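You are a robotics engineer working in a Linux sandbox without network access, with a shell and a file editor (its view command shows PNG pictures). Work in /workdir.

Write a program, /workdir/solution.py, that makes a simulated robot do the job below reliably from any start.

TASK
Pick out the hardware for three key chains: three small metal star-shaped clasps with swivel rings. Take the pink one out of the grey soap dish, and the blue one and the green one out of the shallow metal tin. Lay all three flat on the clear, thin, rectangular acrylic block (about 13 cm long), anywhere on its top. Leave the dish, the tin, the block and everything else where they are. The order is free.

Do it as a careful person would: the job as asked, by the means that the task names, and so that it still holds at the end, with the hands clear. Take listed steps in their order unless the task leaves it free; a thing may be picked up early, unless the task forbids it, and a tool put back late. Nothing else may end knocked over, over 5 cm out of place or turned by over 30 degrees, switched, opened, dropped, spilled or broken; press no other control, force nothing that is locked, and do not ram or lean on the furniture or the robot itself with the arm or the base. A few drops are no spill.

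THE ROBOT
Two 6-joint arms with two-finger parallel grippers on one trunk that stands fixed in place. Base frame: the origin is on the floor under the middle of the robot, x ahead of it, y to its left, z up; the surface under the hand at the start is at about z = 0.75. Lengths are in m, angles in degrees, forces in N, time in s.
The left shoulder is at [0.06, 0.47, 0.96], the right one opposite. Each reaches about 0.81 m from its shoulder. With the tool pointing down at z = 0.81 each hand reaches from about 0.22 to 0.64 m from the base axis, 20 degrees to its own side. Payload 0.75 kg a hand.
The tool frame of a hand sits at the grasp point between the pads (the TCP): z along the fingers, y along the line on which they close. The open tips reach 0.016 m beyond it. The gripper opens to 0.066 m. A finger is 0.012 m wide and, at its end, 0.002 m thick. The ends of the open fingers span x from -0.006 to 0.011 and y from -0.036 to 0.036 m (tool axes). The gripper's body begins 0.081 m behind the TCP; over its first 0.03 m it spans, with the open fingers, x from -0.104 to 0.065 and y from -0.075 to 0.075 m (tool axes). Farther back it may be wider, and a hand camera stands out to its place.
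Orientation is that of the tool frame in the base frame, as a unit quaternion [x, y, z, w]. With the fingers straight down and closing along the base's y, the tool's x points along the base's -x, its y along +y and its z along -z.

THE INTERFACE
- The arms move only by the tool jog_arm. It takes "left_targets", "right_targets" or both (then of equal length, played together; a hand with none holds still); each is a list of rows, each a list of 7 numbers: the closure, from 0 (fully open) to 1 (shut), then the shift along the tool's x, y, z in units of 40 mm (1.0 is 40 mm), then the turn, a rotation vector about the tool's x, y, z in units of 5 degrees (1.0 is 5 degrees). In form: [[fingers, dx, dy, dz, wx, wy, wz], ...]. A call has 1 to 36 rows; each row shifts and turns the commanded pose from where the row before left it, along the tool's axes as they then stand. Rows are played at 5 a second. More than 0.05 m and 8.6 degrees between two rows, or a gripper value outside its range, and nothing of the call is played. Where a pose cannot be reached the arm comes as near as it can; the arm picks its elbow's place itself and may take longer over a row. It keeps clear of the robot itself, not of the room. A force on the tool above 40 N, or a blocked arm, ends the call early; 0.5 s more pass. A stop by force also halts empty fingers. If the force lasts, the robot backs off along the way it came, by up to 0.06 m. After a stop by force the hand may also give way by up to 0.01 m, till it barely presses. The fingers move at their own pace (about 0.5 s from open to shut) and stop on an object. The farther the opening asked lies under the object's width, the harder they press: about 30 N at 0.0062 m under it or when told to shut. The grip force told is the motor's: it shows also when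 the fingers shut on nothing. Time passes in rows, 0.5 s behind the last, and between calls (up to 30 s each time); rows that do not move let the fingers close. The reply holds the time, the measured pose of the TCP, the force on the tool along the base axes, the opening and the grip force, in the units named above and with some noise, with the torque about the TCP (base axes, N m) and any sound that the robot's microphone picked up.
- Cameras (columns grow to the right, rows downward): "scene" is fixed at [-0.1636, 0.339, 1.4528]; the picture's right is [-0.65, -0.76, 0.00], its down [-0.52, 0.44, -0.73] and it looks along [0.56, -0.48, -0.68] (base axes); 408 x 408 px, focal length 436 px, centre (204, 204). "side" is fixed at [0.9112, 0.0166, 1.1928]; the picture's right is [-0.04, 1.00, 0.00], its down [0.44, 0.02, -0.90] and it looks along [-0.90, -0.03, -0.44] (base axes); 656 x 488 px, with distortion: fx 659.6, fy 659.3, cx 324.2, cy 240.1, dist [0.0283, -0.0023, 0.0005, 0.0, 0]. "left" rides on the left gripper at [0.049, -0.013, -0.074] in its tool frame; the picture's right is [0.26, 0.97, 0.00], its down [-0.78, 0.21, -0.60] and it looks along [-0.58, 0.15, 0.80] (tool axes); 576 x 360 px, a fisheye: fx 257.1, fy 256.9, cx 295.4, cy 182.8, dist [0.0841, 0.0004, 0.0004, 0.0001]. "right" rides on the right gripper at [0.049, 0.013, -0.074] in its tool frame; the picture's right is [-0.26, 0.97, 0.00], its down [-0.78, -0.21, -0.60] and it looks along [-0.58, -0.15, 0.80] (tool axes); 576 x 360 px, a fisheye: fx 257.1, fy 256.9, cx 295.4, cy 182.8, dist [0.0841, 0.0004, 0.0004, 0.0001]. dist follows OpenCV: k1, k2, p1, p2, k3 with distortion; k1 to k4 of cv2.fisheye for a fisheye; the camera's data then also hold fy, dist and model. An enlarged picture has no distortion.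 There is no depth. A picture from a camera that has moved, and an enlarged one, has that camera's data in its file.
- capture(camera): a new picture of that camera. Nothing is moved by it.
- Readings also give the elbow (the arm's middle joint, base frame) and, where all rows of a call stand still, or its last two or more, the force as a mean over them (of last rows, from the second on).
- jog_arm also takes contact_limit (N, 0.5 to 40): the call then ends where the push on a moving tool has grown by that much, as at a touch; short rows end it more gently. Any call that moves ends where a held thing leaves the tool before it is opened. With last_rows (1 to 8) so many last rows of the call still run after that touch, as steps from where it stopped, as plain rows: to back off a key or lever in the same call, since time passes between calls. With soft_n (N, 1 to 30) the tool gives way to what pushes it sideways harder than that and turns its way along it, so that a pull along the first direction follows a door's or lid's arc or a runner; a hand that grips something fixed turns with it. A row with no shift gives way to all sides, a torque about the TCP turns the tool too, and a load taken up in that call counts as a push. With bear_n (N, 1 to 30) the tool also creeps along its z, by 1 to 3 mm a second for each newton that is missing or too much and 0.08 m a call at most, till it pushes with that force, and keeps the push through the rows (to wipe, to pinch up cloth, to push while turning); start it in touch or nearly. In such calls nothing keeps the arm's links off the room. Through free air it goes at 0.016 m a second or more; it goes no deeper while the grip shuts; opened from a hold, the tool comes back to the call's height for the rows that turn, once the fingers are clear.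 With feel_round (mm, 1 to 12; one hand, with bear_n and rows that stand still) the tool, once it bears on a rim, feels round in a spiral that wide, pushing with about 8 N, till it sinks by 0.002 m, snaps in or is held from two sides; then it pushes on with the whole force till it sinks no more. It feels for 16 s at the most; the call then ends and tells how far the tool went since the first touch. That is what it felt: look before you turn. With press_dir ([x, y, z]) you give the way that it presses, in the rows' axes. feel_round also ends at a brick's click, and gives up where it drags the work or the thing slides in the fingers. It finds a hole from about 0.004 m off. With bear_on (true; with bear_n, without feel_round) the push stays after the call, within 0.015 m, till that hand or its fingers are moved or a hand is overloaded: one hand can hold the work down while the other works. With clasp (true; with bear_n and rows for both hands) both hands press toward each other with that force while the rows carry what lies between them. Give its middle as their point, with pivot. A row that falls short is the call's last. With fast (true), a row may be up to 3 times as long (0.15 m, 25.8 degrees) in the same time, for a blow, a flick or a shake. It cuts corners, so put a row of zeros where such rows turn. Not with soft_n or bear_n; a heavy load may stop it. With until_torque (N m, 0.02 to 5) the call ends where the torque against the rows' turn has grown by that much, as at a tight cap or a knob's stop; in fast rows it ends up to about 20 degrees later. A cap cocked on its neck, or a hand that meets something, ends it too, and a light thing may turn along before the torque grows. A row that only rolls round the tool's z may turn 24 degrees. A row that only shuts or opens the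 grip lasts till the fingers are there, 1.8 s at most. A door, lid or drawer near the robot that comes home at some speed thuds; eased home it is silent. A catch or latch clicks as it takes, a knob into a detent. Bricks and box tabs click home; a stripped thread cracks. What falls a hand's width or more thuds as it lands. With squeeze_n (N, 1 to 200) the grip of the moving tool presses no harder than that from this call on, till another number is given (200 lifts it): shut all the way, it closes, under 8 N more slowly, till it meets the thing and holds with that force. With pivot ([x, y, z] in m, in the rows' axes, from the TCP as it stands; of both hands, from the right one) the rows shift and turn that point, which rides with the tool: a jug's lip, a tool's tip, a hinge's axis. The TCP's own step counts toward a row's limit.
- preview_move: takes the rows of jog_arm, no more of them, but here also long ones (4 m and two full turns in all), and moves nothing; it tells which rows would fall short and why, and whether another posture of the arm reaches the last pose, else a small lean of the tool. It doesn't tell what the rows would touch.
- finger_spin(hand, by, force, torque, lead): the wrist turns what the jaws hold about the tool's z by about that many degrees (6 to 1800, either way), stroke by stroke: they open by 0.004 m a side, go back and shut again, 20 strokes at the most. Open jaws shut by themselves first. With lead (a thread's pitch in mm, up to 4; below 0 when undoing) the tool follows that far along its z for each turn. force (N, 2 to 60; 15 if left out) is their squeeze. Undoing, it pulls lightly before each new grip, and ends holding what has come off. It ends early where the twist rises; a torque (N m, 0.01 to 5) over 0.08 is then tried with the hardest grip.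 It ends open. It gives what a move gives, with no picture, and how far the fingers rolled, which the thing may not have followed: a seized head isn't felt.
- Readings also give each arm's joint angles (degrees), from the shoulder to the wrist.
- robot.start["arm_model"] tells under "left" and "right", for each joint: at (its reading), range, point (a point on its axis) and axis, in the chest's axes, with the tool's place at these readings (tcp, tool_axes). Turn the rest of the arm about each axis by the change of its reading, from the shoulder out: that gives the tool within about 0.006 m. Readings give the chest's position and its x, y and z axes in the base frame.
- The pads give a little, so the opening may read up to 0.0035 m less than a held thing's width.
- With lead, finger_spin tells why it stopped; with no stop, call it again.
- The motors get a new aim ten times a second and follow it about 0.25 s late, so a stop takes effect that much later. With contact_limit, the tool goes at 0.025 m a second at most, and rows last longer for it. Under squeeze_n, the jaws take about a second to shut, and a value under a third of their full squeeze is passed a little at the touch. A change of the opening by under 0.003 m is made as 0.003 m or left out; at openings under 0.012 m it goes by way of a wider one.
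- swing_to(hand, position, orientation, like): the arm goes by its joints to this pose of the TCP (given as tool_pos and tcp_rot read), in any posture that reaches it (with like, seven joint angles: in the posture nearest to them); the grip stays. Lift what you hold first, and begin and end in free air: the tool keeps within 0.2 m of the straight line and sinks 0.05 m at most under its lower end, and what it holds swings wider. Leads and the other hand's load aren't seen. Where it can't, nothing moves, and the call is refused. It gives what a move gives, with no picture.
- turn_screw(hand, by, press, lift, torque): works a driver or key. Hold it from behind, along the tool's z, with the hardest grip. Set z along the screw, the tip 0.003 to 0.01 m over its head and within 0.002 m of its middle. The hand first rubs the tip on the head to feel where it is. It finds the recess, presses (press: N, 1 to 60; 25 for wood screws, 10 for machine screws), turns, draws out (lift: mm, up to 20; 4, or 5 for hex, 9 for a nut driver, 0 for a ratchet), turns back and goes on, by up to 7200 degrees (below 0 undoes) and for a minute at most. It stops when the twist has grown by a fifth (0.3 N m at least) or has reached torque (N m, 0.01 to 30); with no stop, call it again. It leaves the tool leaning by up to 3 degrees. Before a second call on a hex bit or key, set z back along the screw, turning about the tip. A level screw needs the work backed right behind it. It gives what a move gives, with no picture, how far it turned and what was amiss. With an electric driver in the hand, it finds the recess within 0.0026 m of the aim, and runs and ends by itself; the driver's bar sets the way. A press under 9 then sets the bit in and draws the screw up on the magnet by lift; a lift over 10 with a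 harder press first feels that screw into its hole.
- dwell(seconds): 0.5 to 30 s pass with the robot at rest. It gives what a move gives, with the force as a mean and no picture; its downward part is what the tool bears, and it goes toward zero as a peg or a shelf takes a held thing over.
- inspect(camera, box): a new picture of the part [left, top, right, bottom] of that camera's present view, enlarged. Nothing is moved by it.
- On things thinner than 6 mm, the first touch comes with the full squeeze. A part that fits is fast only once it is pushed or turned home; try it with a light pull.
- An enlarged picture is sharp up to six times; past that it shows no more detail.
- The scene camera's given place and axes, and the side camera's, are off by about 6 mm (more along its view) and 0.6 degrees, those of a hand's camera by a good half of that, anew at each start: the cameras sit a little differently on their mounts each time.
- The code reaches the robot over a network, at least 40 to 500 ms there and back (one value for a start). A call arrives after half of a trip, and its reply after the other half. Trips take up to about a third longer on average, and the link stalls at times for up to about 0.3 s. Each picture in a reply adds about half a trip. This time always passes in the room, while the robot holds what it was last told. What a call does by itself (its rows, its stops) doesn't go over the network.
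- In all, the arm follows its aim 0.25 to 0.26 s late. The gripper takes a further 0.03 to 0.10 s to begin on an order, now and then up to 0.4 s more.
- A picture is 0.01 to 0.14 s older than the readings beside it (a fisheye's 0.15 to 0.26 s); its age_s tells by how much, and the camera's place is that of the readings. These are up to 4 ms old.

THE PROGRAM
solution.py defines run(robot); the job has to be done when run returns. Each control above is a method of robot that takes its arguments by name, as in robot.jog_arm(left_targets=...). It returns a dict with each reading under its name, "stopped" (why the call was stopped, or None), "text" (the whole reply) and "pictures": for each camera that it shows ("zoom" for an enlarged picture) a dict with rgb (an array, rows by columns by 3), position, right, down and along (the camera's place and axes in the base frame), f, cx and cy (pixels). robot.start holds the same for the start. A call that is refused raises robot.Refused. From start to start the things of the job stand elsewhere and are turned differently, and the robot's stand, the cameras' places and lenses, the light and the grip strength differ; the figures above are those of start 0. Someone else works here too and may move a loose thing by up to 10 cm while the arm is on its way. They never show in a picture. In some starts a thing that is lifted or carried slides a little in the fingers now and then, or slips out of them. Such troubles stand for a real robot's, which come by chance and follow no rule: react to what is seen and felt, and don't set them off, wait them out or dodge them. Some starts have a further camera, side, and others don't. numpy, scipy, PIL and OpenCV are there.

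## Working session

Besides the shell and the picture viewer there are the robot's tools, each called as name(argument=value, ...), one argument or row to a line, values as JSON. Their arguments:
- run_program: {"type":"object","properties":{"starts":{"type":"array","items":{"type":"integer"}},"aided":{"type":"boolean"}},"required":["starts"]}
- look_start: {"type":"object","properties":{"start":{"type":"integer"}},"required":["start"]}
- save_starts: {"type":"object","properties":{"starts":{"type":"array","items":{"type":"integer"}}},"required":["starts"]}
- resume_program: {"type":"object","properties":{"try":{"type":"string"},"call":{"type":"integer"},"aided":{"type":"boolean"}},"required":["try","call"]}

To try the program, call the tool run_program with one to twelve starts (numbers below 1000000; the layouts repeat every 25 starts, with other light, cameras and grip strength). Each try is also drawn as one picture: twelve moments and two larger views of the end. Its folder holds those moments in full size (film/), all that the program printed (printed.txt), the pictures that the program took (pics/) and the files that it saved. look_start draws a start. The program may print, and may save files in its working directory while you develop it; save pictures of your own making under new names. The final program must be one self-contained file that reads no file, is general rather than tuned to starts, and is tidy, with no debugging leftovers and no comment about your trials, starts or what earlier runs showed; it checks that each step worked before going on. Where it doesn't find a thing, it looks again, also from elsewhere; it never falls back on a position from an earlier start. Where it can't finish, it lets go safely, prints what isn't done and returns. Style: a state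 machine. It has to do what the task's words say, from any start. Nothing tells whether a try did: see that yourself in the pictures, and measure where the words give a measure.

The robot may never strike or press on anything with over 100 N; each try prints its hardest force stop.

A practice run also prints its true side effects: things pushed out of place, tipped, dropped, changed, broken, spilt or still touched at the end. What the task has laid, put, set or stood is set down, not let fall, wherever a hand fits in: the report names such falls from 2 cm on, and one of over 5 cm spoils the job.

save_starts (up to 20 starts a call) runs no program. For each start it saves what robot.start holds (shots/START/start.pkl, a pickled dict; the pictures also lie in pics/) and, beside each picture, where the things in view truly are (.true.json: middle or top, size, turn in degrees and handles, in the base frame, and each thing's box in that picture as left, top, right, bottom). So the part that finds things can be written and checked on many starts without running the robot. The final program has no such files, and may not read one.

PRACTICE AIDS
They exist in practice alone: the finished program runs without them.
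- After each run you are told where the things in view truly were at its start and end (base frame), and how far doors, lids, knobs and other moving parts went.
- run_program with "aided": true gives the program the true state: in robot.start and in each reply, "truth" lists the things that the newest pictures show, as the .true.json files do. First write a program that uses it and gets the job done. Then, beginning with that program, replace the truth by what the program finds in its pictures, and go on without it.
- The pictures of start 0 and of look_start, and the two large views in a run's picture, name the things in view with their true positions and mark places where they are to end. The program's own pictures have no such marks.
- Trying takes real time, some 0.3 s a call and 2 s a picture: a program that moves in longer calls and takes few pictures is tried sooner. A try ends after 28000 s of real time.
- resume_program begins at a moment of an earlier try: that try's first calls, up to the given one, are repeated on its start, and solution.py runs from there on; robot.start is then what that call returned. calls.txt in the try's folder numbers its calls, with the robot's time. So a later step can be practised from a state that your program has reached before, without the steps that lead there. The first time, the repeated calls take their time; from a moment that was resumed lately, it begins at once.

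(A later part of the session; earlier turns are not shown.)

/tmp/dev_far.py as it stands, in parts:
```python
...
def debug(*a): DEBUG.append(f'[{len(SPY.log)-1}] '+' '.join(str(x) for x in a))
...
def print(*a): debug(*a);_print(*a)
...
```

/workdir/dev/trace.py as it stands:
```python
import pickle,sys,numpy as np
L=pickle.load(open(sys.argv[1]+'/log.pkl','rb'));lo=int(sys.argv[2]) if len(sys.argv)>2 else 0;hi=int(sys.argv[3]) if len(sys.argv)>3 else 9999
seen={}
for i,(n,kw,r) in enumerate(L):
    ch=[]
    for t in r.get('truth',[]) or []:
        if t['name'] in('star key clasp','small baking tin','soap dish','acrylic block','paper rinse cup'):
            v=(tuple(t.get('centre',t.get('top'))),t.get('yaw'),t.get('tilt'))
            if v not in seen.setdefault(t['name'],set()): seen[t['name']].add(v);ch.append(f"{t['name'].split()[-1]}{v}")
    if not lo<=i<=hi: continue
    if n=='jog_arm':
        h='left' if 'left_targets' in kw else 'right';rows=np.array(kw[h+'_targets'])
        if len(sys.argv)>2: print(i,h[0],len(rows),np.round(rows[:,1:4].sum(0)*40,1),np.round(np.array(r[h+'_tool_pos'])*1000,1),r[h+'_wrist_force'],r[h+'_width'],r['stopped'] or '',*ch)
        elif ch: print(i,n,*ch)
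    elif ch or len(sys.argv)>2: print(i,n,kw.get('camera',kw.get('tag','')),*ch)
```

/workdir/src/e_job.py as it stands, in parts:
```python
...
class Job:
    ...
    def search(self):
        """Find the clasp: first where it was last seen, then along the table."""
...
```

```bash
cd /workdir; grep -v -e wide -e laid -e place -e hover -e search runs/034_start0/debug.txt | cut -c1-170 | head -120
```

```text
[4] fingers left [-3.5  2.7  1.6] 0.78 0
[6] fingers right [ 1.3  0.7 -6.6] 0.68 0
[8] pick blue [357.5 139.5] 61  [0.37 0.57 0.81] -> 0
[46] grip blue skew [ 2.4 -3.2 -2.7] yaw -106 miss [-2.3  2.6  0.4] True
[61] grip blue skew [ 2.4 -3.2 -2.7] yaw -106 miss [ 1.2 -2.4  0.3] True
[65]   held 0.016 0.96 [ 6.3  0.1 -0.9] [ 1. -0.] 18
[72] carry, blue clasp: the left arm was stopped: stopped in row 1 (left hand): the held thing left the tool; the commanded pose is now the measured one
[77] pick blue [360.4  60.8] -11 down [1.1  1.2  1.36] -> 0
[103] grip blue skew [ 1.4 -3.2 -2.6] yaw 156 miss [ 2.   0.1 -0.6] True
[118] grip blue skew [ 1.4 -3.2 -2.6] yaw 155 miss [-4.8 -1.5  2. ] True
[118] seat, blue clasp: something keeps the fingers from coming down
[122] pick blue [361.3  57.2] -11 down [1.59 1.18 1.34] -> 1
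[147] grip blue skew [ 2.3 -3.1 -3. ] yaw -170 miss [ 0.6  0.5 -0.4] True
[151]   held 0.0208 0.83 [ 1.8  0.1 -0.1] [-3. -0.] -11
[161]   held 0.0208 0.93 [ 2.   0.1 -0.6] [-4. -2.] -10
[179] pick green [368.6 193.1] -61  [0.32 0.44 0.55 0.69] -> 0
[204] grip green skew [ 2.9 -3.3 -2.8] yaw -114 miss [-1.  1. -1.] True
[208]   held 0.0253 0.86 [-1.3 -0.1 -1.7] [ 0. -0.] -1
[221]   held 0.025 0.86 [-4.4  0.2 -0.4] [ 1. -1.] -8
[241] pick green [295.3 -10.6] -38  [0.33 0.3  1.25] -> 2
[263] grip green skew [-1.1 -2.1  5.8] yaw 126 miss [-1.3 -0.3 -0.3] True
[267]   held 0.0256 0.95 [-0.3 -0.7 -0.3] [ 0. -0.] -5
[272]   offered 0.98 [-2.7 11.  63.9] yaw 4 tilt [-2.  1.] rel [ 6.1 10.  -3.6]
[274]   offered 0.98 [ 0.4  1.1 43.4] yaw 0 tilt [-2.  2.] rel [ 5.7  9.8 -2.5]
[276]   offered 0.94 [-0.1 -0.2 23. ] yaw 0 tilt [-0.  1.] rel [ 5.4 10.2 -2. ]
[278]   offered 0.96 [ 0.4 -0.8 10.8] yaw 0 tilt [-1.  1.] rel [ 5.4 10.3 -1.7]
[280]   offered 0.95 [-0.1 -0.3 -0.7] yaw 0 tilt [-0.  2.] rel [ 5.  10.4 -1.2]
[282]   taken 0.0256 0.0253
[289]   held 0.0237 0.92 [ 2.3 -0.2 -3.6] [1. 2.] 6
[295]   held 0.0234 0.92 [ 2.3 -0.2 -3.6] [1. 3.] 6
[313] pick green [297.8  -1.9] -38 down [1.08 1.7  1.26] -> 1
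[336] grip green skew [-0.5 -2.   6. ] yaw 90 miss [-0.2 -0.4 -1.4] True
[340]   held 0.0237 0.93 [ 1.7 -0.6 -1.2] [-2. -1.] 6
[345]   offered 0.91 [ 0.5  3.5 63.5] yaw 18 tilt [ 4. -1.] rel [ 5.4 11.5 -2.3]
[347]   offered 0.9 [-0.4  1.4 43.9] yaw 1 tilt [ 4. -1.] rel [ 5.3 11.4 -1.9]
[349]   offered 0.88 [ 0.2 -1.2 23.2] yaw 0 tilt [ 4. -1.] rel [ 4.9 11.9 -1.3]
[351]   offered 0.88 [ 1.   0.1 11.5] yaw 0 tilt [ 4. -2.] rel [ 4.9 11.6 -1.1]
[353]   offered 0.88 [-0.   0.6  0.8] yaw 0 tilt [ 3. -2.] rel [ 4.7 10.7 -1.2]
[355]   taken 0.0266 0.0234
[362]   held 0.0262 0.88 [ 0.9 -0.5 -2.3] [-3. -2.] -2
[367]   held 0.0262 0.89 [ 1.  -0.6 -2.4] [-4. -2.] -2
[387] pick pink [ 337.2 -220.4] -64  [0.53 0.72 0.82 1.6 ] -> 0
[411] grip pink skew [-1.3 -1.7  7. ] yaw 62 miss [-0.1  0.6 -0.8] True
[415]   held 0.0253 0.95 [ 0.1 -0.1 -0.4] [4. 3.] 1
[425]   held 0.0253 0.95 [ 0.3 -0.1 -0.5] [2. 2.] 1
[446] pick pink [299.  -74.4] -43  [0.61 0.32 1.44] -> 2
[469] grip pink skew [-1.1 -2.   6.2] yaw 121 miss [ 0.6  1.8 -0.4] True
[473]   held 0.0266 0.95 [ 1.7 -1.3 -0.6] [-0. -0.] -7
[478]   offered 0.98 [-0.7  6.  65.3] yaw 6 tilt [-2.  3.] rel [ 5.7 10.1 -1.7]
[480]   offered 0.98 [-1.1  0.7 43.2] yaw 1 tilt [-2.  3.] rel [ 5.5 10.  -0.9]
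[482]   offered 0.96 [ 0.5 -0.5 23.6] yaw 0 tilt [-0.  3.] rel [ 5.1 10.  -0.5]
[484]   offered 0.96 [ 0.8 -0.  10.3] yaw 0 tilt [-0.  2.] rel [ 4.8 10.6  0.4]
[486]   offered 0.95 [-0.7 -1.2  0.2] yaw 0 tilt [-0.  2.] rel [ 4.9 10.7  0.6]
[488]   taken 0.0256 0.0266
[495]   held 0.0237 0.91 [ 4.1 -0.1 -4.4] [0. 3.] 8
[501]   held 0.023 0.92 [ 4.3 -0.5 -4.5] [1. 4.] 4
[520] pick pink [305.5 -67.4] -48 down [0.4  0.85 1.57] -> 1
[543] grip pink skew [-0.6 -2.   6.3] yaw 80 miss [-2.2 -1.1 -1.3] True
[559] grip pink skew [-0.6 -2.   6.3] yaw 80 miss [ 0.8  0.2 -1.4] True
[563]   held 0.0237 0.93 [ 2.4 -0.8 -1.3] [-2.  0.] 4
[567]   offered 0.9 [ 1.9 -0.9 65.5] yaw 13 tilt [ 2. -1.] rel [ 5.5 10.1  1.2]
[569]   offered 0.89 [ 0.1  0.8 42.3] yaw 0 tilt [ 2. -1.] rel [ 4.7 11.1  1.6]
[571]   offered 0.88 [ 0.6  0.2 22.7] yaw 0 tilt [ 2. -1.] rel [ 4.9 11.7  2.4]
[573]   offered 0.87 [ 0.3 -0.3 11.1] yaw 0 tilt [ 1. -1.] rel [ 4.7 11.3  2.7]
[575]   offered 0.87 [ 0.  -0.8  0.2] yaw 0 tilt [ 1. -2.] rel [ 4.3 11.3  3. ]
[577]   taken 0.0288 0.023
[577] take_over, pink clasp: the other hand did not close on the clasp alone
[583] part_hands, pink clasp: the right arm was stopped: stopped in row 12 (right hand): the held thing left the tool; the commanded pose is now the measured one
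[591] pick blue [297.7 -37.4] 12 down [0.44 0.45 1.33] -> 0
[612] grip blue skew [-0.8 -2.5  5.4] yaw 178 miss [0.  0.3 0.7] True
[617]   held 0.0192 0.94 [-0.3 -0.1  0.6] [-3.  3.] -3
[619] hold_out, blue clasp: the right arm was stopped: stopped in row 19 (right hand): the held thing left the tool; the commanded pose is now the measured one
[624] part_hands, blue clasp: the clasp is not in the fingers
[629] pick blue [257.2   3.8] -27 down [0.88 0.9  2.03] -> 0
[655] grip blue skew [ 0.9 -3.3 -2.8] yaw 138 miss [ 1.1 -0.3  0.1] True
[659]   held 0.0202 0.88 [0.3 1.1 0.5] [-5.  2.] 2
[667]   held 0.0202 0.96 [ 0.8  0.9 -0. ] [-5.  3.] 2
[670]   held 0.0202 0.96 [0.7 0.9 0. ] [-5.  2.] 2
[690] pick blue [298.1 -47.1] 7 down [0.67 0.33 1.34] -> 1
[713] grip blue skew [-0.7 -2.9  5.1] yaw -152 miss [ 1.1  0.6 -1.1] True
[717]   held 0.0208 0.85 [ 1.  -0.3 -0.6] [-6.  1.] -8
[722]   offered 0.87 [ -3.  -14.1  62.9] yaw 7 tilt [8. 1.] rel [ 4.5 11.3  1.1]
[724]   offered 0.85 [-0.2 -2.9 43.4] yaw 0 tilt [8. 1.] rel [ 4.8 11.5  1.6]
[726]   offered 0.85 [ 0.9  3.4 22.6] yaw 1 tilt [4. 1.] rel [ 4.6 11.2  1.5]
[728]   offered 0.85 [-0.1  0.2 11.6] yaw 0 tilt [ 4. -0.] rel [ 4.6 11.1  1.6]
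[730]   offered 0.84 [0.9 0.1 1.6] yaw 0 tilt [ 6. -2.] rel [ 4.7 10.7  1.1]
[732]   offered 0.83 [-0.2  0.9 -1.1] yaw 0 tilt [ 4. -2.] rel [ 4.6 10.2  0.9]
[734]   taken 0.0342 0.0208
[741]   held 0.0342 0.94 [ 1.4 -0.5 -6. ] [-3.  0.] 2
[745] carry, blue clasp: the left arm was stopped: stopped in row 5 (left hand): the held thing left the tool; the commanded pose is now the measured one
[749] carry, blue clasp: the clasp is not in the fingers
[755] pick green [347.5 -15.2] -160  [1.11 1.27 0.48 1.49] -> 2
[784] grip green skew [-0.5 -2.8  4.6] yaw 180 miss [ 0.7 -0.2 -3.5] False
[800] grip green skew [-0.5 -2.8  4.6] yaw -180 miss [-0.3  0.  -0.2] False
[804]   held 0.0259 0.88 [-1.6  0.3 -2.8] [11. -5.] -1
[817]   held 0.0256 0.95 [-1.4  0.3 -3. ] [11. -3.] -1
[878] pick blue [ 303.3 -125.1] 126 down [0.61 1.43 1.66] -> 0
[901] grip blue skew [-1.3 -2.1  6. ] yaw 112 miss [-1.7 -1.4 -3.2] False
[914] grip blue skew [-1.3 -2.1  6. ] yaw 112 miss [-0.1  1.6 -0.3] False
[917] lift, blue clasp: the right arm was stopped: stopped in row 1 (right hand): the held thing left the tool; the commanded pose is now the measured one
[924] pick blue [ 294.7 -126.9] 104 down [1.03 0.62 1.61] -> 1
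[950] grip blue skew [-1.6 -2.6  6. ] yaw 122 miss [0.6 2.  6. ] True
[950] seat, blue clasp: something keeps the fingers from coming down
[998] pick blue [ 299.2 -124.1] 105 down [1.23 2.23 2.22] -> 0
[1024] grip blue skew [-0.5 -3.2  6.6] yaw -91 miss [-1.1 -0.2 -3.7] False
[1038] grip blue skew [-0.5 -3.2  6.6] yaw -91 miss [-3.3 -1.1 -0.5] False
[1054] grip blue skew [-0.5 -3.2  6.6] yaw -91 miss [-1.2 -0.  -2.8] False
[1070] grip blue skew [-0.5 -3.2  6.6] yaw -91 miss [-2.1 -1.5 -1.2] False
[1074]   held 0.0154 0.81 [-6.7  0.5 -0.1] [10.  5.] 12
[1081]   held 0.0154 0.76 [-6.6  0.5 -0.5] [10.  8.] 12
[1084]   held 0.0154 0.76 [-6.8  0.5 -0.4] [9. 8.] 12
[1106] pick blue [314.1 -45.9] -153 down [0.07 1.06 1.26] -> 0
[1128] grip blue skew [-1.  -3.1  5.5] yaw -166 miss [-1.6  0.8 -1. ] True
[1144] grip blue skew [-1.  -3.1  5.5] yaw -166 miss [-2.9  2.  -0.7] True
[1161] grip blue skew [-1.  -3.1  5.5] yaw -166 miss [-1.9  1.3 -1.1] True
[1165]   held 0.0198 0.93 [-3.  -0.8 -0.6] [-0.  3.] 0
[1166] hold_out, blue clasp: the right arm was stopped: stopped in row 6 (right hand): the held thing left the tool; the commanded pose is now the measured one
[1171] part_hands, blue clasp: the clasp is not in the fingers
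[1176] pick blue [284.  -22.3] -15  [1.07 1.23 1.4 ] -> 0
[1200] grip blue skew [-1.  -2.7  5.3] yaw 179 miss [ 0.3 -0.2 -0.1] True
```

```bash
cd /workdir; tail -14 runs/034_start0/debug.txt | cut -c1-170; for r in "574 584" "612 620" "732 746" "1161 1167"; do python3 dev/trace.py runs/034_start0 $r | cut -c1-250 | sed 's/stopped in row/SLIP row/; s/: the held thing left the tool; the commanded pose is now the measured one//'; echo; done
```

```text
[1179]   laid blue 0.98 [-29.4 -26.2] edge -12.4 clear 36.8
[1200] grip blue skew [-1.  -2.7  5.3] yaw 179 miss [ 0.3 -0.2 -0.1] True
[1204]   held 0.0195 0.95 [-1.  -0.6  0.4] [3. 1.] 1
[1214]   hover [ 65.  21.  52. 133.] [-0.6 11. ] -1 [[0.0, -0.9]]
[1214]   held 0.0192 0.95 [-1.  -0.7  0.7] [3. 1.] 1
[1214]   place [-2.2 -2.6] yaw -153 lean 0 shift 10.1
[1217]   hover [ 63.  25.  43. 143.] [-0.  1.] -1 [[1.0, -0.6]]
[1217]   held 0.0192 0.95 [-1.  -0.7  0.7] [3. 1.] 1
[1217]   place [-2.2 -2.6] yaw -154 lean 0 shift 1.1
[1227]   wide [312.7 -42.3 759. ] -87 [ 45.  25. 140.  98.]
[1228]   laid green 0.98 [39.   8.3] edge 2.7 clear 100.0
[1228]   laid blue 0.97 [-3.1 -0.4] edge 3.6 clear 13.4
[1272] search, pink clasp: the clasp was not found
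[1273] Not on the block: pink
574 l 3 [ 0.7  0.2 11. ] [307.3  26.8 917.9] [-8.5, 9.3, 5.6] 0.0349 
575 inspect left
576 l 5 [0. 0. 0.] [308.1  26.2 916.7] [-3.9, 7.3, 3.6] 0.0288  clasp((0.287, 0.008, 0.913), 177.0, 92)
577 l 5 [0. 0. 0.] [308.2  26.1 916.6] [-4.2, 5.7, 3.4] 0.0288 
578 capture scene clasp((0.287, 0.007, 0.913), 177.0, 92)
579 l 5 [0. 0. 0.] [308.3  25.9 916.7] [-2.1, 3.6, 5.4] 0.0659 
580 l 5 [0. 0. 0.] [308.3  25.7 916.8] [-2.0, 4.5, 5.0] 0.0659  clasp((0.287, 0.008, 0.912), 177.0, 92)
581 l 3 [ -1.7  -2.9 -49.9] [309.3  72.5 905.9] [8.3, -8.3, -10.8] 0.0659 
582 l 16 [ -18.1  122.4 -255.1] [305.4 381.9 980.9] [0.1, 1.7, -9.6] 0.0659 
583 r 25 [16.7 17.6 -1.4] [304.8  -8.1 903. ] [-4.8, -5.0, -2.2] 0.0 SLIP row 12 (right hand) clasp((-0.501, 0.037, 0.017), 74.0, 70)
584 r 5 [0. 0. 0.] [304.6  -7.1 903.9] [-2.8, -2.7, -1.4] 0.0061  clasp((-0.586, 0.063, 0.002), -97.0, 178)

612 inspect right
613 r 5 [0. 0. 0.] [296.7 -46.4 778.3] [-0.8, 0.4, 11.0] 0.0195  block((0.307, -0.047, 0.759), -87.0, None) clasp((0.299, -0.042, 0.761), 166.0, 179) clasp((0.314, -0.01, 0.761), -160.0, 4) block((0.307, -0.047, 0.754), -87.0, 0)
614 r 5 [0. 0. 0.] [296.9 -46.3 778.2] [-0.5, 0.1, 11.0] 0.0192  clasp((0.3, -0.042, 0.761), 166.0, 179) clasp((0.314, -0.01, 0.761), -161.0, 4)
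615 r 5 [0. 0. 0.] [296.9 -46.3 778.2] [-0.1, 1.6, 9.9] 0.0192 
616 r 2 [  2.8  -9.9 -29.1] [297.5 -45.3 782.5] [6.3, 11.5, -7.5] 0.0192  clasp((0.3, -0.041, 0.765), 165.0, 179) clasp((0.315, -0.01, 0.761), -162.0, 0)
617 inspect right clasp((0.3, -0.041, 0.766), 165.0, 179)
618 r 6 [  -5.2   -3.2 -130.3] [297.5 -45.3 910.1] [0.0, -1.2, -7.9] 0.0192  clasp((0.301, -0.042, 0.893), 164.0, 177)
619 r 36 [-7.1 -7.2 23.7] [301.1 -32.1 908.5] [2.4, 3.1, 1.3] 0.0 SLIP row 19 (right hand) clasp((0.259, 0.01, 0.752), 122.0, 178) clasp((0.344, -0.013, 0.755), 170.0, 15
620 capture scene

732 inspect left clasp((0.294, 0.004, 0.912), 176.0, 91)
733 l 5 [0. 0. 0.] [318.   20.4 919.8] [-2.9, 6.4, 3.5] 0.0342 
734 l 5 [0. 0. 0.] [318.1  20.3 919.7] [-3.5, 5.7, 4.8] 0.0342 
735 capture scene
736 r 5 [0. 0. 0.] [308.1 -16.  911.1] [-0.2, -0.4, 2.6] 0.0659  clasp((0.294, 0.003, 0.912), 176.0, 91)
737 r 5 [0. 0. 0.] [308. -16. 911.] [0.1, 0.6, 2.2] 0.0659 
738 r 3 [  0.4   4.4 -49.8] [307.5 -64.  897.1] [6.8, 8.4, -12.1] 0.0659 
739 r 25 [ -69.2 -108.1 -256.8] [ 300.7 -380.2  979.8] [1.2, 2.2, -8.5] 0.0659 
740 l 15 [ -2.8 -16.    4.8] [323.8   6.  927.4] [-14.6, 24.1, -5.9] 0.0342  clasp((0.318, 0.006, 0.916), 120.0, 7)
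741 inspect left
742 l 2 [ 3.  -7.7 20.2] [321.1  -1.5 910.7] [-5.4, 11.0, 1.6] 0.0339  clasp((0.314, -0.003, 0.899), 129.0, 6)
743 l 4 [ 14.5 -12.7   3.8] [314.3 -19.4 903.9] [-13.3, 26.8, -4.7] 0.0339  clasp((0.308, -0.025, 0.893), 159.0, 5)
744 l 6 [25.4 -1.3 -2.3] [303.2 -42.4 907.6] [-12.7, 26.3, -2.2] 0.0339  clasp((0.3, -0.053, 0.896), -160.0, 7)
745 l 5 [ -3.9  -3.  112.5] [303.5 -45.9 795.3] [5.5, -11.2, 0.4] 0.0102 SLIP row 5 (left hand) clasp((0.301, -0.121, 0.755), -86.0, 161)
746 l 1 [  4.5  -1.3 -17.1] [303.1 -46.5 796.6] [3.4, -7.5, -7.6] 0.0 

1161 inspect right block((0.309, -0.047, 0.759), -87.0, None) block((0.309, -0.047, 0.754), -87.0, 0)
1162 r 5 [0. 0. 0.] [315.5 -45.9 776.6] [-6.9, -10.1, 7.7] 0.0198  block((0.308, -0.043, 0.759), -87.0, None) clasp((0.313, -0.043, 0.761), -1.0, 178) clasp((0.318, -0.085, 0.761), 113.0, 0) block((0.308, -0.043, 0.754), -87.0, 0)
1163 r 5 [0. 0. 0.] [315.6 -45.8 776.6] [-5.7, -9.7, 8.0] 0.0198 
1164 r 2 [  4.9  -8.2 -26.6] [315.4 -45.9 776.9] [1.1, 0.6, -9.4] 0.0198  clasp((0.318, -0.084, 0.761), 113.0, 0)
1165 inspect right clasp((0.313, -0.043, 0.762), -1.0, 178)
1166 r 6 [-5.800e+00  1.000e-01 -1.322e+02] [314.9 -47.9 898.7] [1.4, 2.3, 0.8] 0.0 SLIP row 6 (right hand) clasp((0.282, -0.017, 0.761), -164.0, 1) clasp((0.319, -0.082,
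1167 capture scene
```

```bash
cd /workdir; cp -r src /tmp/src_handover; rm -r src; cp -r /tmp/src_032 src; cat > dev/heldstat.py <<'E'
import glob,re,numpy as np,sys,pickle
rows=[]
for d in sorted(glob.glob('runs/*/debug.txt')):
    n=d[5:8]
    if n<'010' or n in('026','027','028','029','030','033'): continue
    cur=None
    for l in open(d):
        m=re.match(r'\[(\d+)\] grip (\w+) .*miss \[(.*?)\] (\w+)',l)
        if m: cur=dict(run=d[5:-10],i=int(m[1]),col=m[2],miss=[float(x) for x in m[3].split()],gr=m[4],held=[],slip='',g=g);rows.append(cur);continue
        m=re.search(r'pick .*-> (\d)',l)
        if m: g=int(m[1]);cur=None
        m=re.search(r'held (\S+) (\S+) \[(.*?)\] \[(.*?)\] (\S+)',l)
        if m and cur: cur['held'].append([float(m[1])*1000,float(m[2])]+[float(x) for x in (m[3]+' '+m[4]).split()]+[float(m[5])])
        if cur and('left the tool' in l or 'not in the fingers' in l) and not cur['slip']: cur['slip']=l.split()[1]
R=[r for r in rows if r['held']]
print(len(R),'holds',sum(bool(r['slip']) for r in R),'slips')
for col in('blue','green','pink'):
    S=[r for r in R if r['col']==col and r['g']==0];H=np.array([r['held'][0] for r in S])
    print(col,len(S),'slips',sum(bool(r['slip']) for r in S),'w,l,x,y,z,tx,ty,yaw pct5/50/95');print(np.round(np.percentile(H,[5,50,95],axis=0),1))
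    D=np.array([np.subtract(r['held'][1],r['held'][0]) for r in S if len(r['held'])>1]);print(' change');print(np.round(np.percentile(D,[5,50,95],axis=0),1))
for r in R:
    if r['slip']: print(r['run'],r['i'],r['col'],r['g'],r['miss'],r['gr'],r['slip'],r['held'][0],len(r['held']))
print('slid')
for r in R:
    if len(r['held'])>1 and (abs(r['held'][1][2]-r['held'][0][2])>2 or abs(r['held'][1][4]-r['held'][0][4])>1.6): print(r['run'],r['i'],r['col'],r['g'],r['held'][:2])
E
python3 dev/heldstat.py | cut -c1-200
```

```text
Traceback (most recent call last):
  File "/workdir/dev/heldstat.py", line 9, in <module>
    if m: cur=dict(run=d[5:-10],i=int(m[1]),col=m[2],miss=[float(x) for x in m[3].split()],gr=m[4],held=[],slip='',g=g);rows.append(cur);continue
                                                                                                                     ^
NameError: name 'g' is not defined
```

```bash
cd /workdir; sed -i 's/^    cur=None$/    cur=None;g=-1/' dev/heldstat.py; python3 dev/heldstat.py | cut -c1-200
```

```text
256 holds 15 slips
blue 71 slips 4 w,l,x,y,z,tx,ty,yaw pct5/50/95
[[18.   0.9 -2.  -0.6 -1.2 -2.5  0.  -3.5]
 [19.2  1.   0.   0.1 -0.6  2.   1.   2. ]
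 [20.5  1.   3.8  0.6  0.6  4.5  2.5 13.5]]
 change
[[-1.8 -0.  -0.6 -0.2 -0.4 -0.6  0.  -0.6]
 [ 0.  -0.  -0.3 -0.1  0.3  0.   1.   0. ]
 [ 0.   0.1  1.6  0.2  0.9  1.   2.   5. ]]
green 71 slips 3 w,l,x,y,z,tx,ty,yaw pct5/50/95
[[ 17.9   0.8  -6.   -0.7  -2.3   0.   -2.  -13.5]
 [ 25.2   0.9  -0.6  -0.1  -1.7   2.    0.    0. ]
 [ 25.9   0.9   1.8   0.3  -0.4   3.    1.    5.5]]
 change
[[-0.4 -0.  -1.4 -0.2  0.  -1.  -1.  -1. ]
 [ 0.   0.  -0.4  0.   0.6  0.   0.   0. ]
 [ 0.   0.1  0.1  0.1  1.1  1.   1.6  1. ]]
pink 69 slips 4 w,l,x,y,z,tx,ty,yaw pct5/50/95
[[24.9  0.9 -1.7 -0.7 -2.5 -1.  -1.  -3. ]
 [25.3  0.9  0.1 -0.2 -1.2  2.   1.   2. ]
 [25.9  1.   1.7  0.1 -0.3  4.6  4.   6. ]]
 change
[[-0.5 -0.  -1.  -0.1 -1.  -2.  -1.  -3.1]
 [ 0.  -0.   0.   0.   0.  -1.   0.   0. ]
 [ 0.   0.   0.5  0.3  0.6  0.7  1.   2.7]]
011_start4 208 pink 0 [0.7, -0.1, -0.9] True carry, [25.2, 0.86, 0.3, -0.4, -2.0, 2.0, 1.0, -1.0] 1
012_start27 104 green 0 [-0.8, 0.3, -1.6] True carry, [26.200000000000003, 0.84, -1.7, -0.5, -1.5, 1.0, 1.0, 1.0] 1
013_start8 218 blue 1 [-1.2, 0.3, 0.4] True carry, [20.2, 0.83, -2.7, -5.2, 2.9, -0.0, -6.0, 0.0] 1
020_start104 488 pink 0 [0.0, 0.3, -0.6] False carry, [25.3, 0.93, -0.7, -0.0, -1.5, 3.0, 1.0, 3.0] 1
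020_start133 250 green 0 [-1.4, 1.0, -1.5] True lay, [25.4, 0.82, -1.4, 0.2, -2.1, -2.0, -1.0, 1.0] 4
020_start133 459 pink 2 [-0.7, 0.9, -0.6] True find_block, [25.7, 0.95, 0.5, 0.0, -1.0, -2.0, 0.0, 2.0] 1
023_start130 147 green 0 [0.0, 1.6, -1.8] True carry, [25.0, 0.87, 1.8, -0.3, -2.2, 2.0, 1.0, 6.0] 1
023_start82 229 pink 0 [-1.0, -0.5, -1.7] True carry, [25.2, 0.95, -1.0, 0.0, -1.2, 2.0, 0.0, 4.0] 1
031_start203 46 blue 0 [-0.2, -0.3, -0.0] True carry, [20.299999999999997, 0.96, 1.4, -0.4, -0.0, 3.0, -0.0, -3.0] 1
032_start227 195 pink 0 [-0.0, -0.3, -1.2] True carry, [25.4, 0.88, 1.3, -0.3, -2.3, 2.0, 1.0, 6.0] 1
034_start0 61 blue 0 [1.2, -2.4, 0.3] True carry, [16.0, 0.96, 6.3, 0.1, -0.9, 1.0, -0.0, 18.0] 1
034_start0 559 pink 1 [0.8, 0.2, -1.4] True part_hands, [23.7, 0.93, 2.4, -0.8, -1.3, -2.0, 0.0, 4.0] 1
034_start0 612 blue 0 [0.0, 0.3, 0.7] True hold_out, [19.2, 0.94, -0.3, -0.1, 0.6, -3.0, 3.0, -3.0] 1
034_start0 713 blue 1 [1.1, 0.6, -1.1] True carry, [20.8, 0.85, 1.0, -0.3, -0.6, -6.0, 1.0, -8.0] 2
034_start0 1161 blue 0 [-1.9, 1.3, -1.1] True hold_out, [19.8, 0.93, -3.0, -0.8, -0.6, -0.0, 3.0, 0.0] 1
slid
012_start27 45 blue 0 [[19.2, 0.96, -1.4, 0.3, -0.0, 2.0, 0.0, 0.0], [15.4, 0.84, -5.7, -0.9, 2.3, 2.0, -1.0, -10.0]]
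012_start27 253 pink 0 [[25.4, 0.87, -0.2, -0.3, -1.7, 2.0, 1.0, -1.0], [24.8, 0.86, -3.5, -0.1, -1.9, 1.0, 0.0, -9.0]]
012_start6 57 blue 0 [[19.400000000000002, 0.93, -2.1, 0.7, 2.2, 5.0, 1.0, 1.0], [19.400000000000002, 0.94, -0.3, 0.4, 0.1, 4.0, 3.0, 1.0]]
012_start9 218 pink 0 [[25.6, 0.87, -0.1, -0.3, -1.6, 2.0, 1.0, 0.0], [25.2, 0.85, -2.2, -0.1, -2.7, 1.0, 1.0, -6.0]]
020_start104 542 pink 0 [[25.3, 0.78, -3.1, -0.7, 1.3, 3.0, -3.0, -3.0], [25.3, 0.86, -1.6, -0.3, -1.3, 3.0, -1.0, -1.0]]
020_start133 250 green 0 [[25.4, 0.82, -1.4, 0.2, -2.1, -2.0, -1.0, 1.0], [24.7, 0.86, -4.9, -0.3, -1.9, -2.0, -1.0, 10.0]]
023_start130 238 green 1 [[23.599999999999998, 0.84, -3.4, 0.6, -0.7, -2.0, -0.0, 5.0], [22.599999999999998, 0.83, -8.3, 1.5, 1.2, -3.0, -1.0, -2.0]]
023_start82 104 blue 0 [[18.5, 0.96, 3.6, 0.4, -0.7, 2.0, 2.0, 13.0], [15.8, 0.96, 6.2, 0.2, 0.7, 2.0, 3.0, 19.0]]
031_start208 63 blue 0 [[19.099999999999998, 0.9, 1.5, 0.2, -0.5, 2.0, -0.0, 7.0], [15.6, 0.97, 9.5, 1.0, 0.4, 3.0, 2.0, 25.0]]
031_start208 198 pink 0 [[25.4, 0.87, -1.0, -0.2, -2.1, 3.0, 1.0, 1.0], [25.1, 0.86, 1.3, -0.2, -2.1, 2.0, 1.0, 6.0]]
034_start0 204 green 0 [[25.3, 0.86, -1.3, -0.1, -1.7, 0.0, -0.0, -1.0], [25.0, 0.86, -4.4, 0.2, -0.4, 1.0, -1.0, -8.0]]
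034_start0 263 green 2 [[25.6, 0.95, -0.3, -0.7, -0.3, 0.0, -0.0, -5.0], [23.7, 0.92, 2.3, -0.2, -3.6, 1.0, 2.0, 6.0]]
034_start0 469 pink 2 [[26.599999999999998, 0.95, 1.7, -1.3, -0.6, -0.0, -0.0, -7.0], [23.7, 0.91, 4.1, -0.1, -4.4, 0.0, 3.0, 8.0]]
034_start0 713 blue 1 [[20.8, 0.85, 1.0, -0.3, -0.6, -6.0, 1.0, -8.0], [34.2, 0.94, 1.4, -0.5, -6.0, -3.0, 0.0, 2.0]]
```

```bash
cd /workdir; ls; ls src dev; cat dev/build.sh; diff -r src /tmp/src_032 && echo same; wc -l src/*
```

```text
dev
pics
runs
shots
solution.py
src
start0
dev:
a.png
aid1.py
b.png
ba.py
bd2.py
bdata.py
blk
build.sh
calls010.pkl
cam.py
carry.py
cz.py
exp2.py
exp3.py
exp4.py
exp5.py
explib.py
expo.py
face
facestat.py
far.py
fing.py
fing2.py
flip1.py
flip2.py
gain.py
grips.py
hand1.py
hand2.py
harness.py
heldstat.py
lag.py
m_left.png
m_right.png
m_scene.png
mont.py
mv.py
mv2.py
obs.pkl
over.py
over2.py
pairs.py
plot.py
ps.py
rect.pkl
replay.py
replay2.py
replay3.py
replay4.py
rib.py
rim.py
scr.py
sets.pkl
shapefit.py
show.py
slip.py
slips.py
slipstat.py
spy.py
star.py
summ.py
t1.py
t2.py
t3.py
t4.py
t5.py
t6.py
t7.py
t8.py
t9.py
tb.py
tb2.py
tb3.py
tb4.py
tg.py
tg2.py
tilt
tl.py
tp.py
trace.py
tv.py
tv2.py
tv3.py
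v010.py

src:
a_head.py
b_clasp.py
c_block.py
d_arm.py
e_job.py
#!/bin/bash
cd /workdir
if [ "$1" = final ]; then
  cat src/a_head.py src/b_clasp.py src/c_block.py src/d_arm.py src/e_job.py | grep -v 'debug(' > solution.py
else
  cat src/a_head.py src/b_clasp.py src/c_block.py src/d_arm.py src/e_job.py dev/spy.py dev/harness.py $2 > solution.py
fi
python3 -m py_compile solution.py && rm -rf __pycache__ && wc solution.py
same
  230 src/a_head.py
  175 src/b_clasp.py
   80 src/c_block.py
  213 src/d_arm.py
  446 src/e_job.py
 1144 total
```

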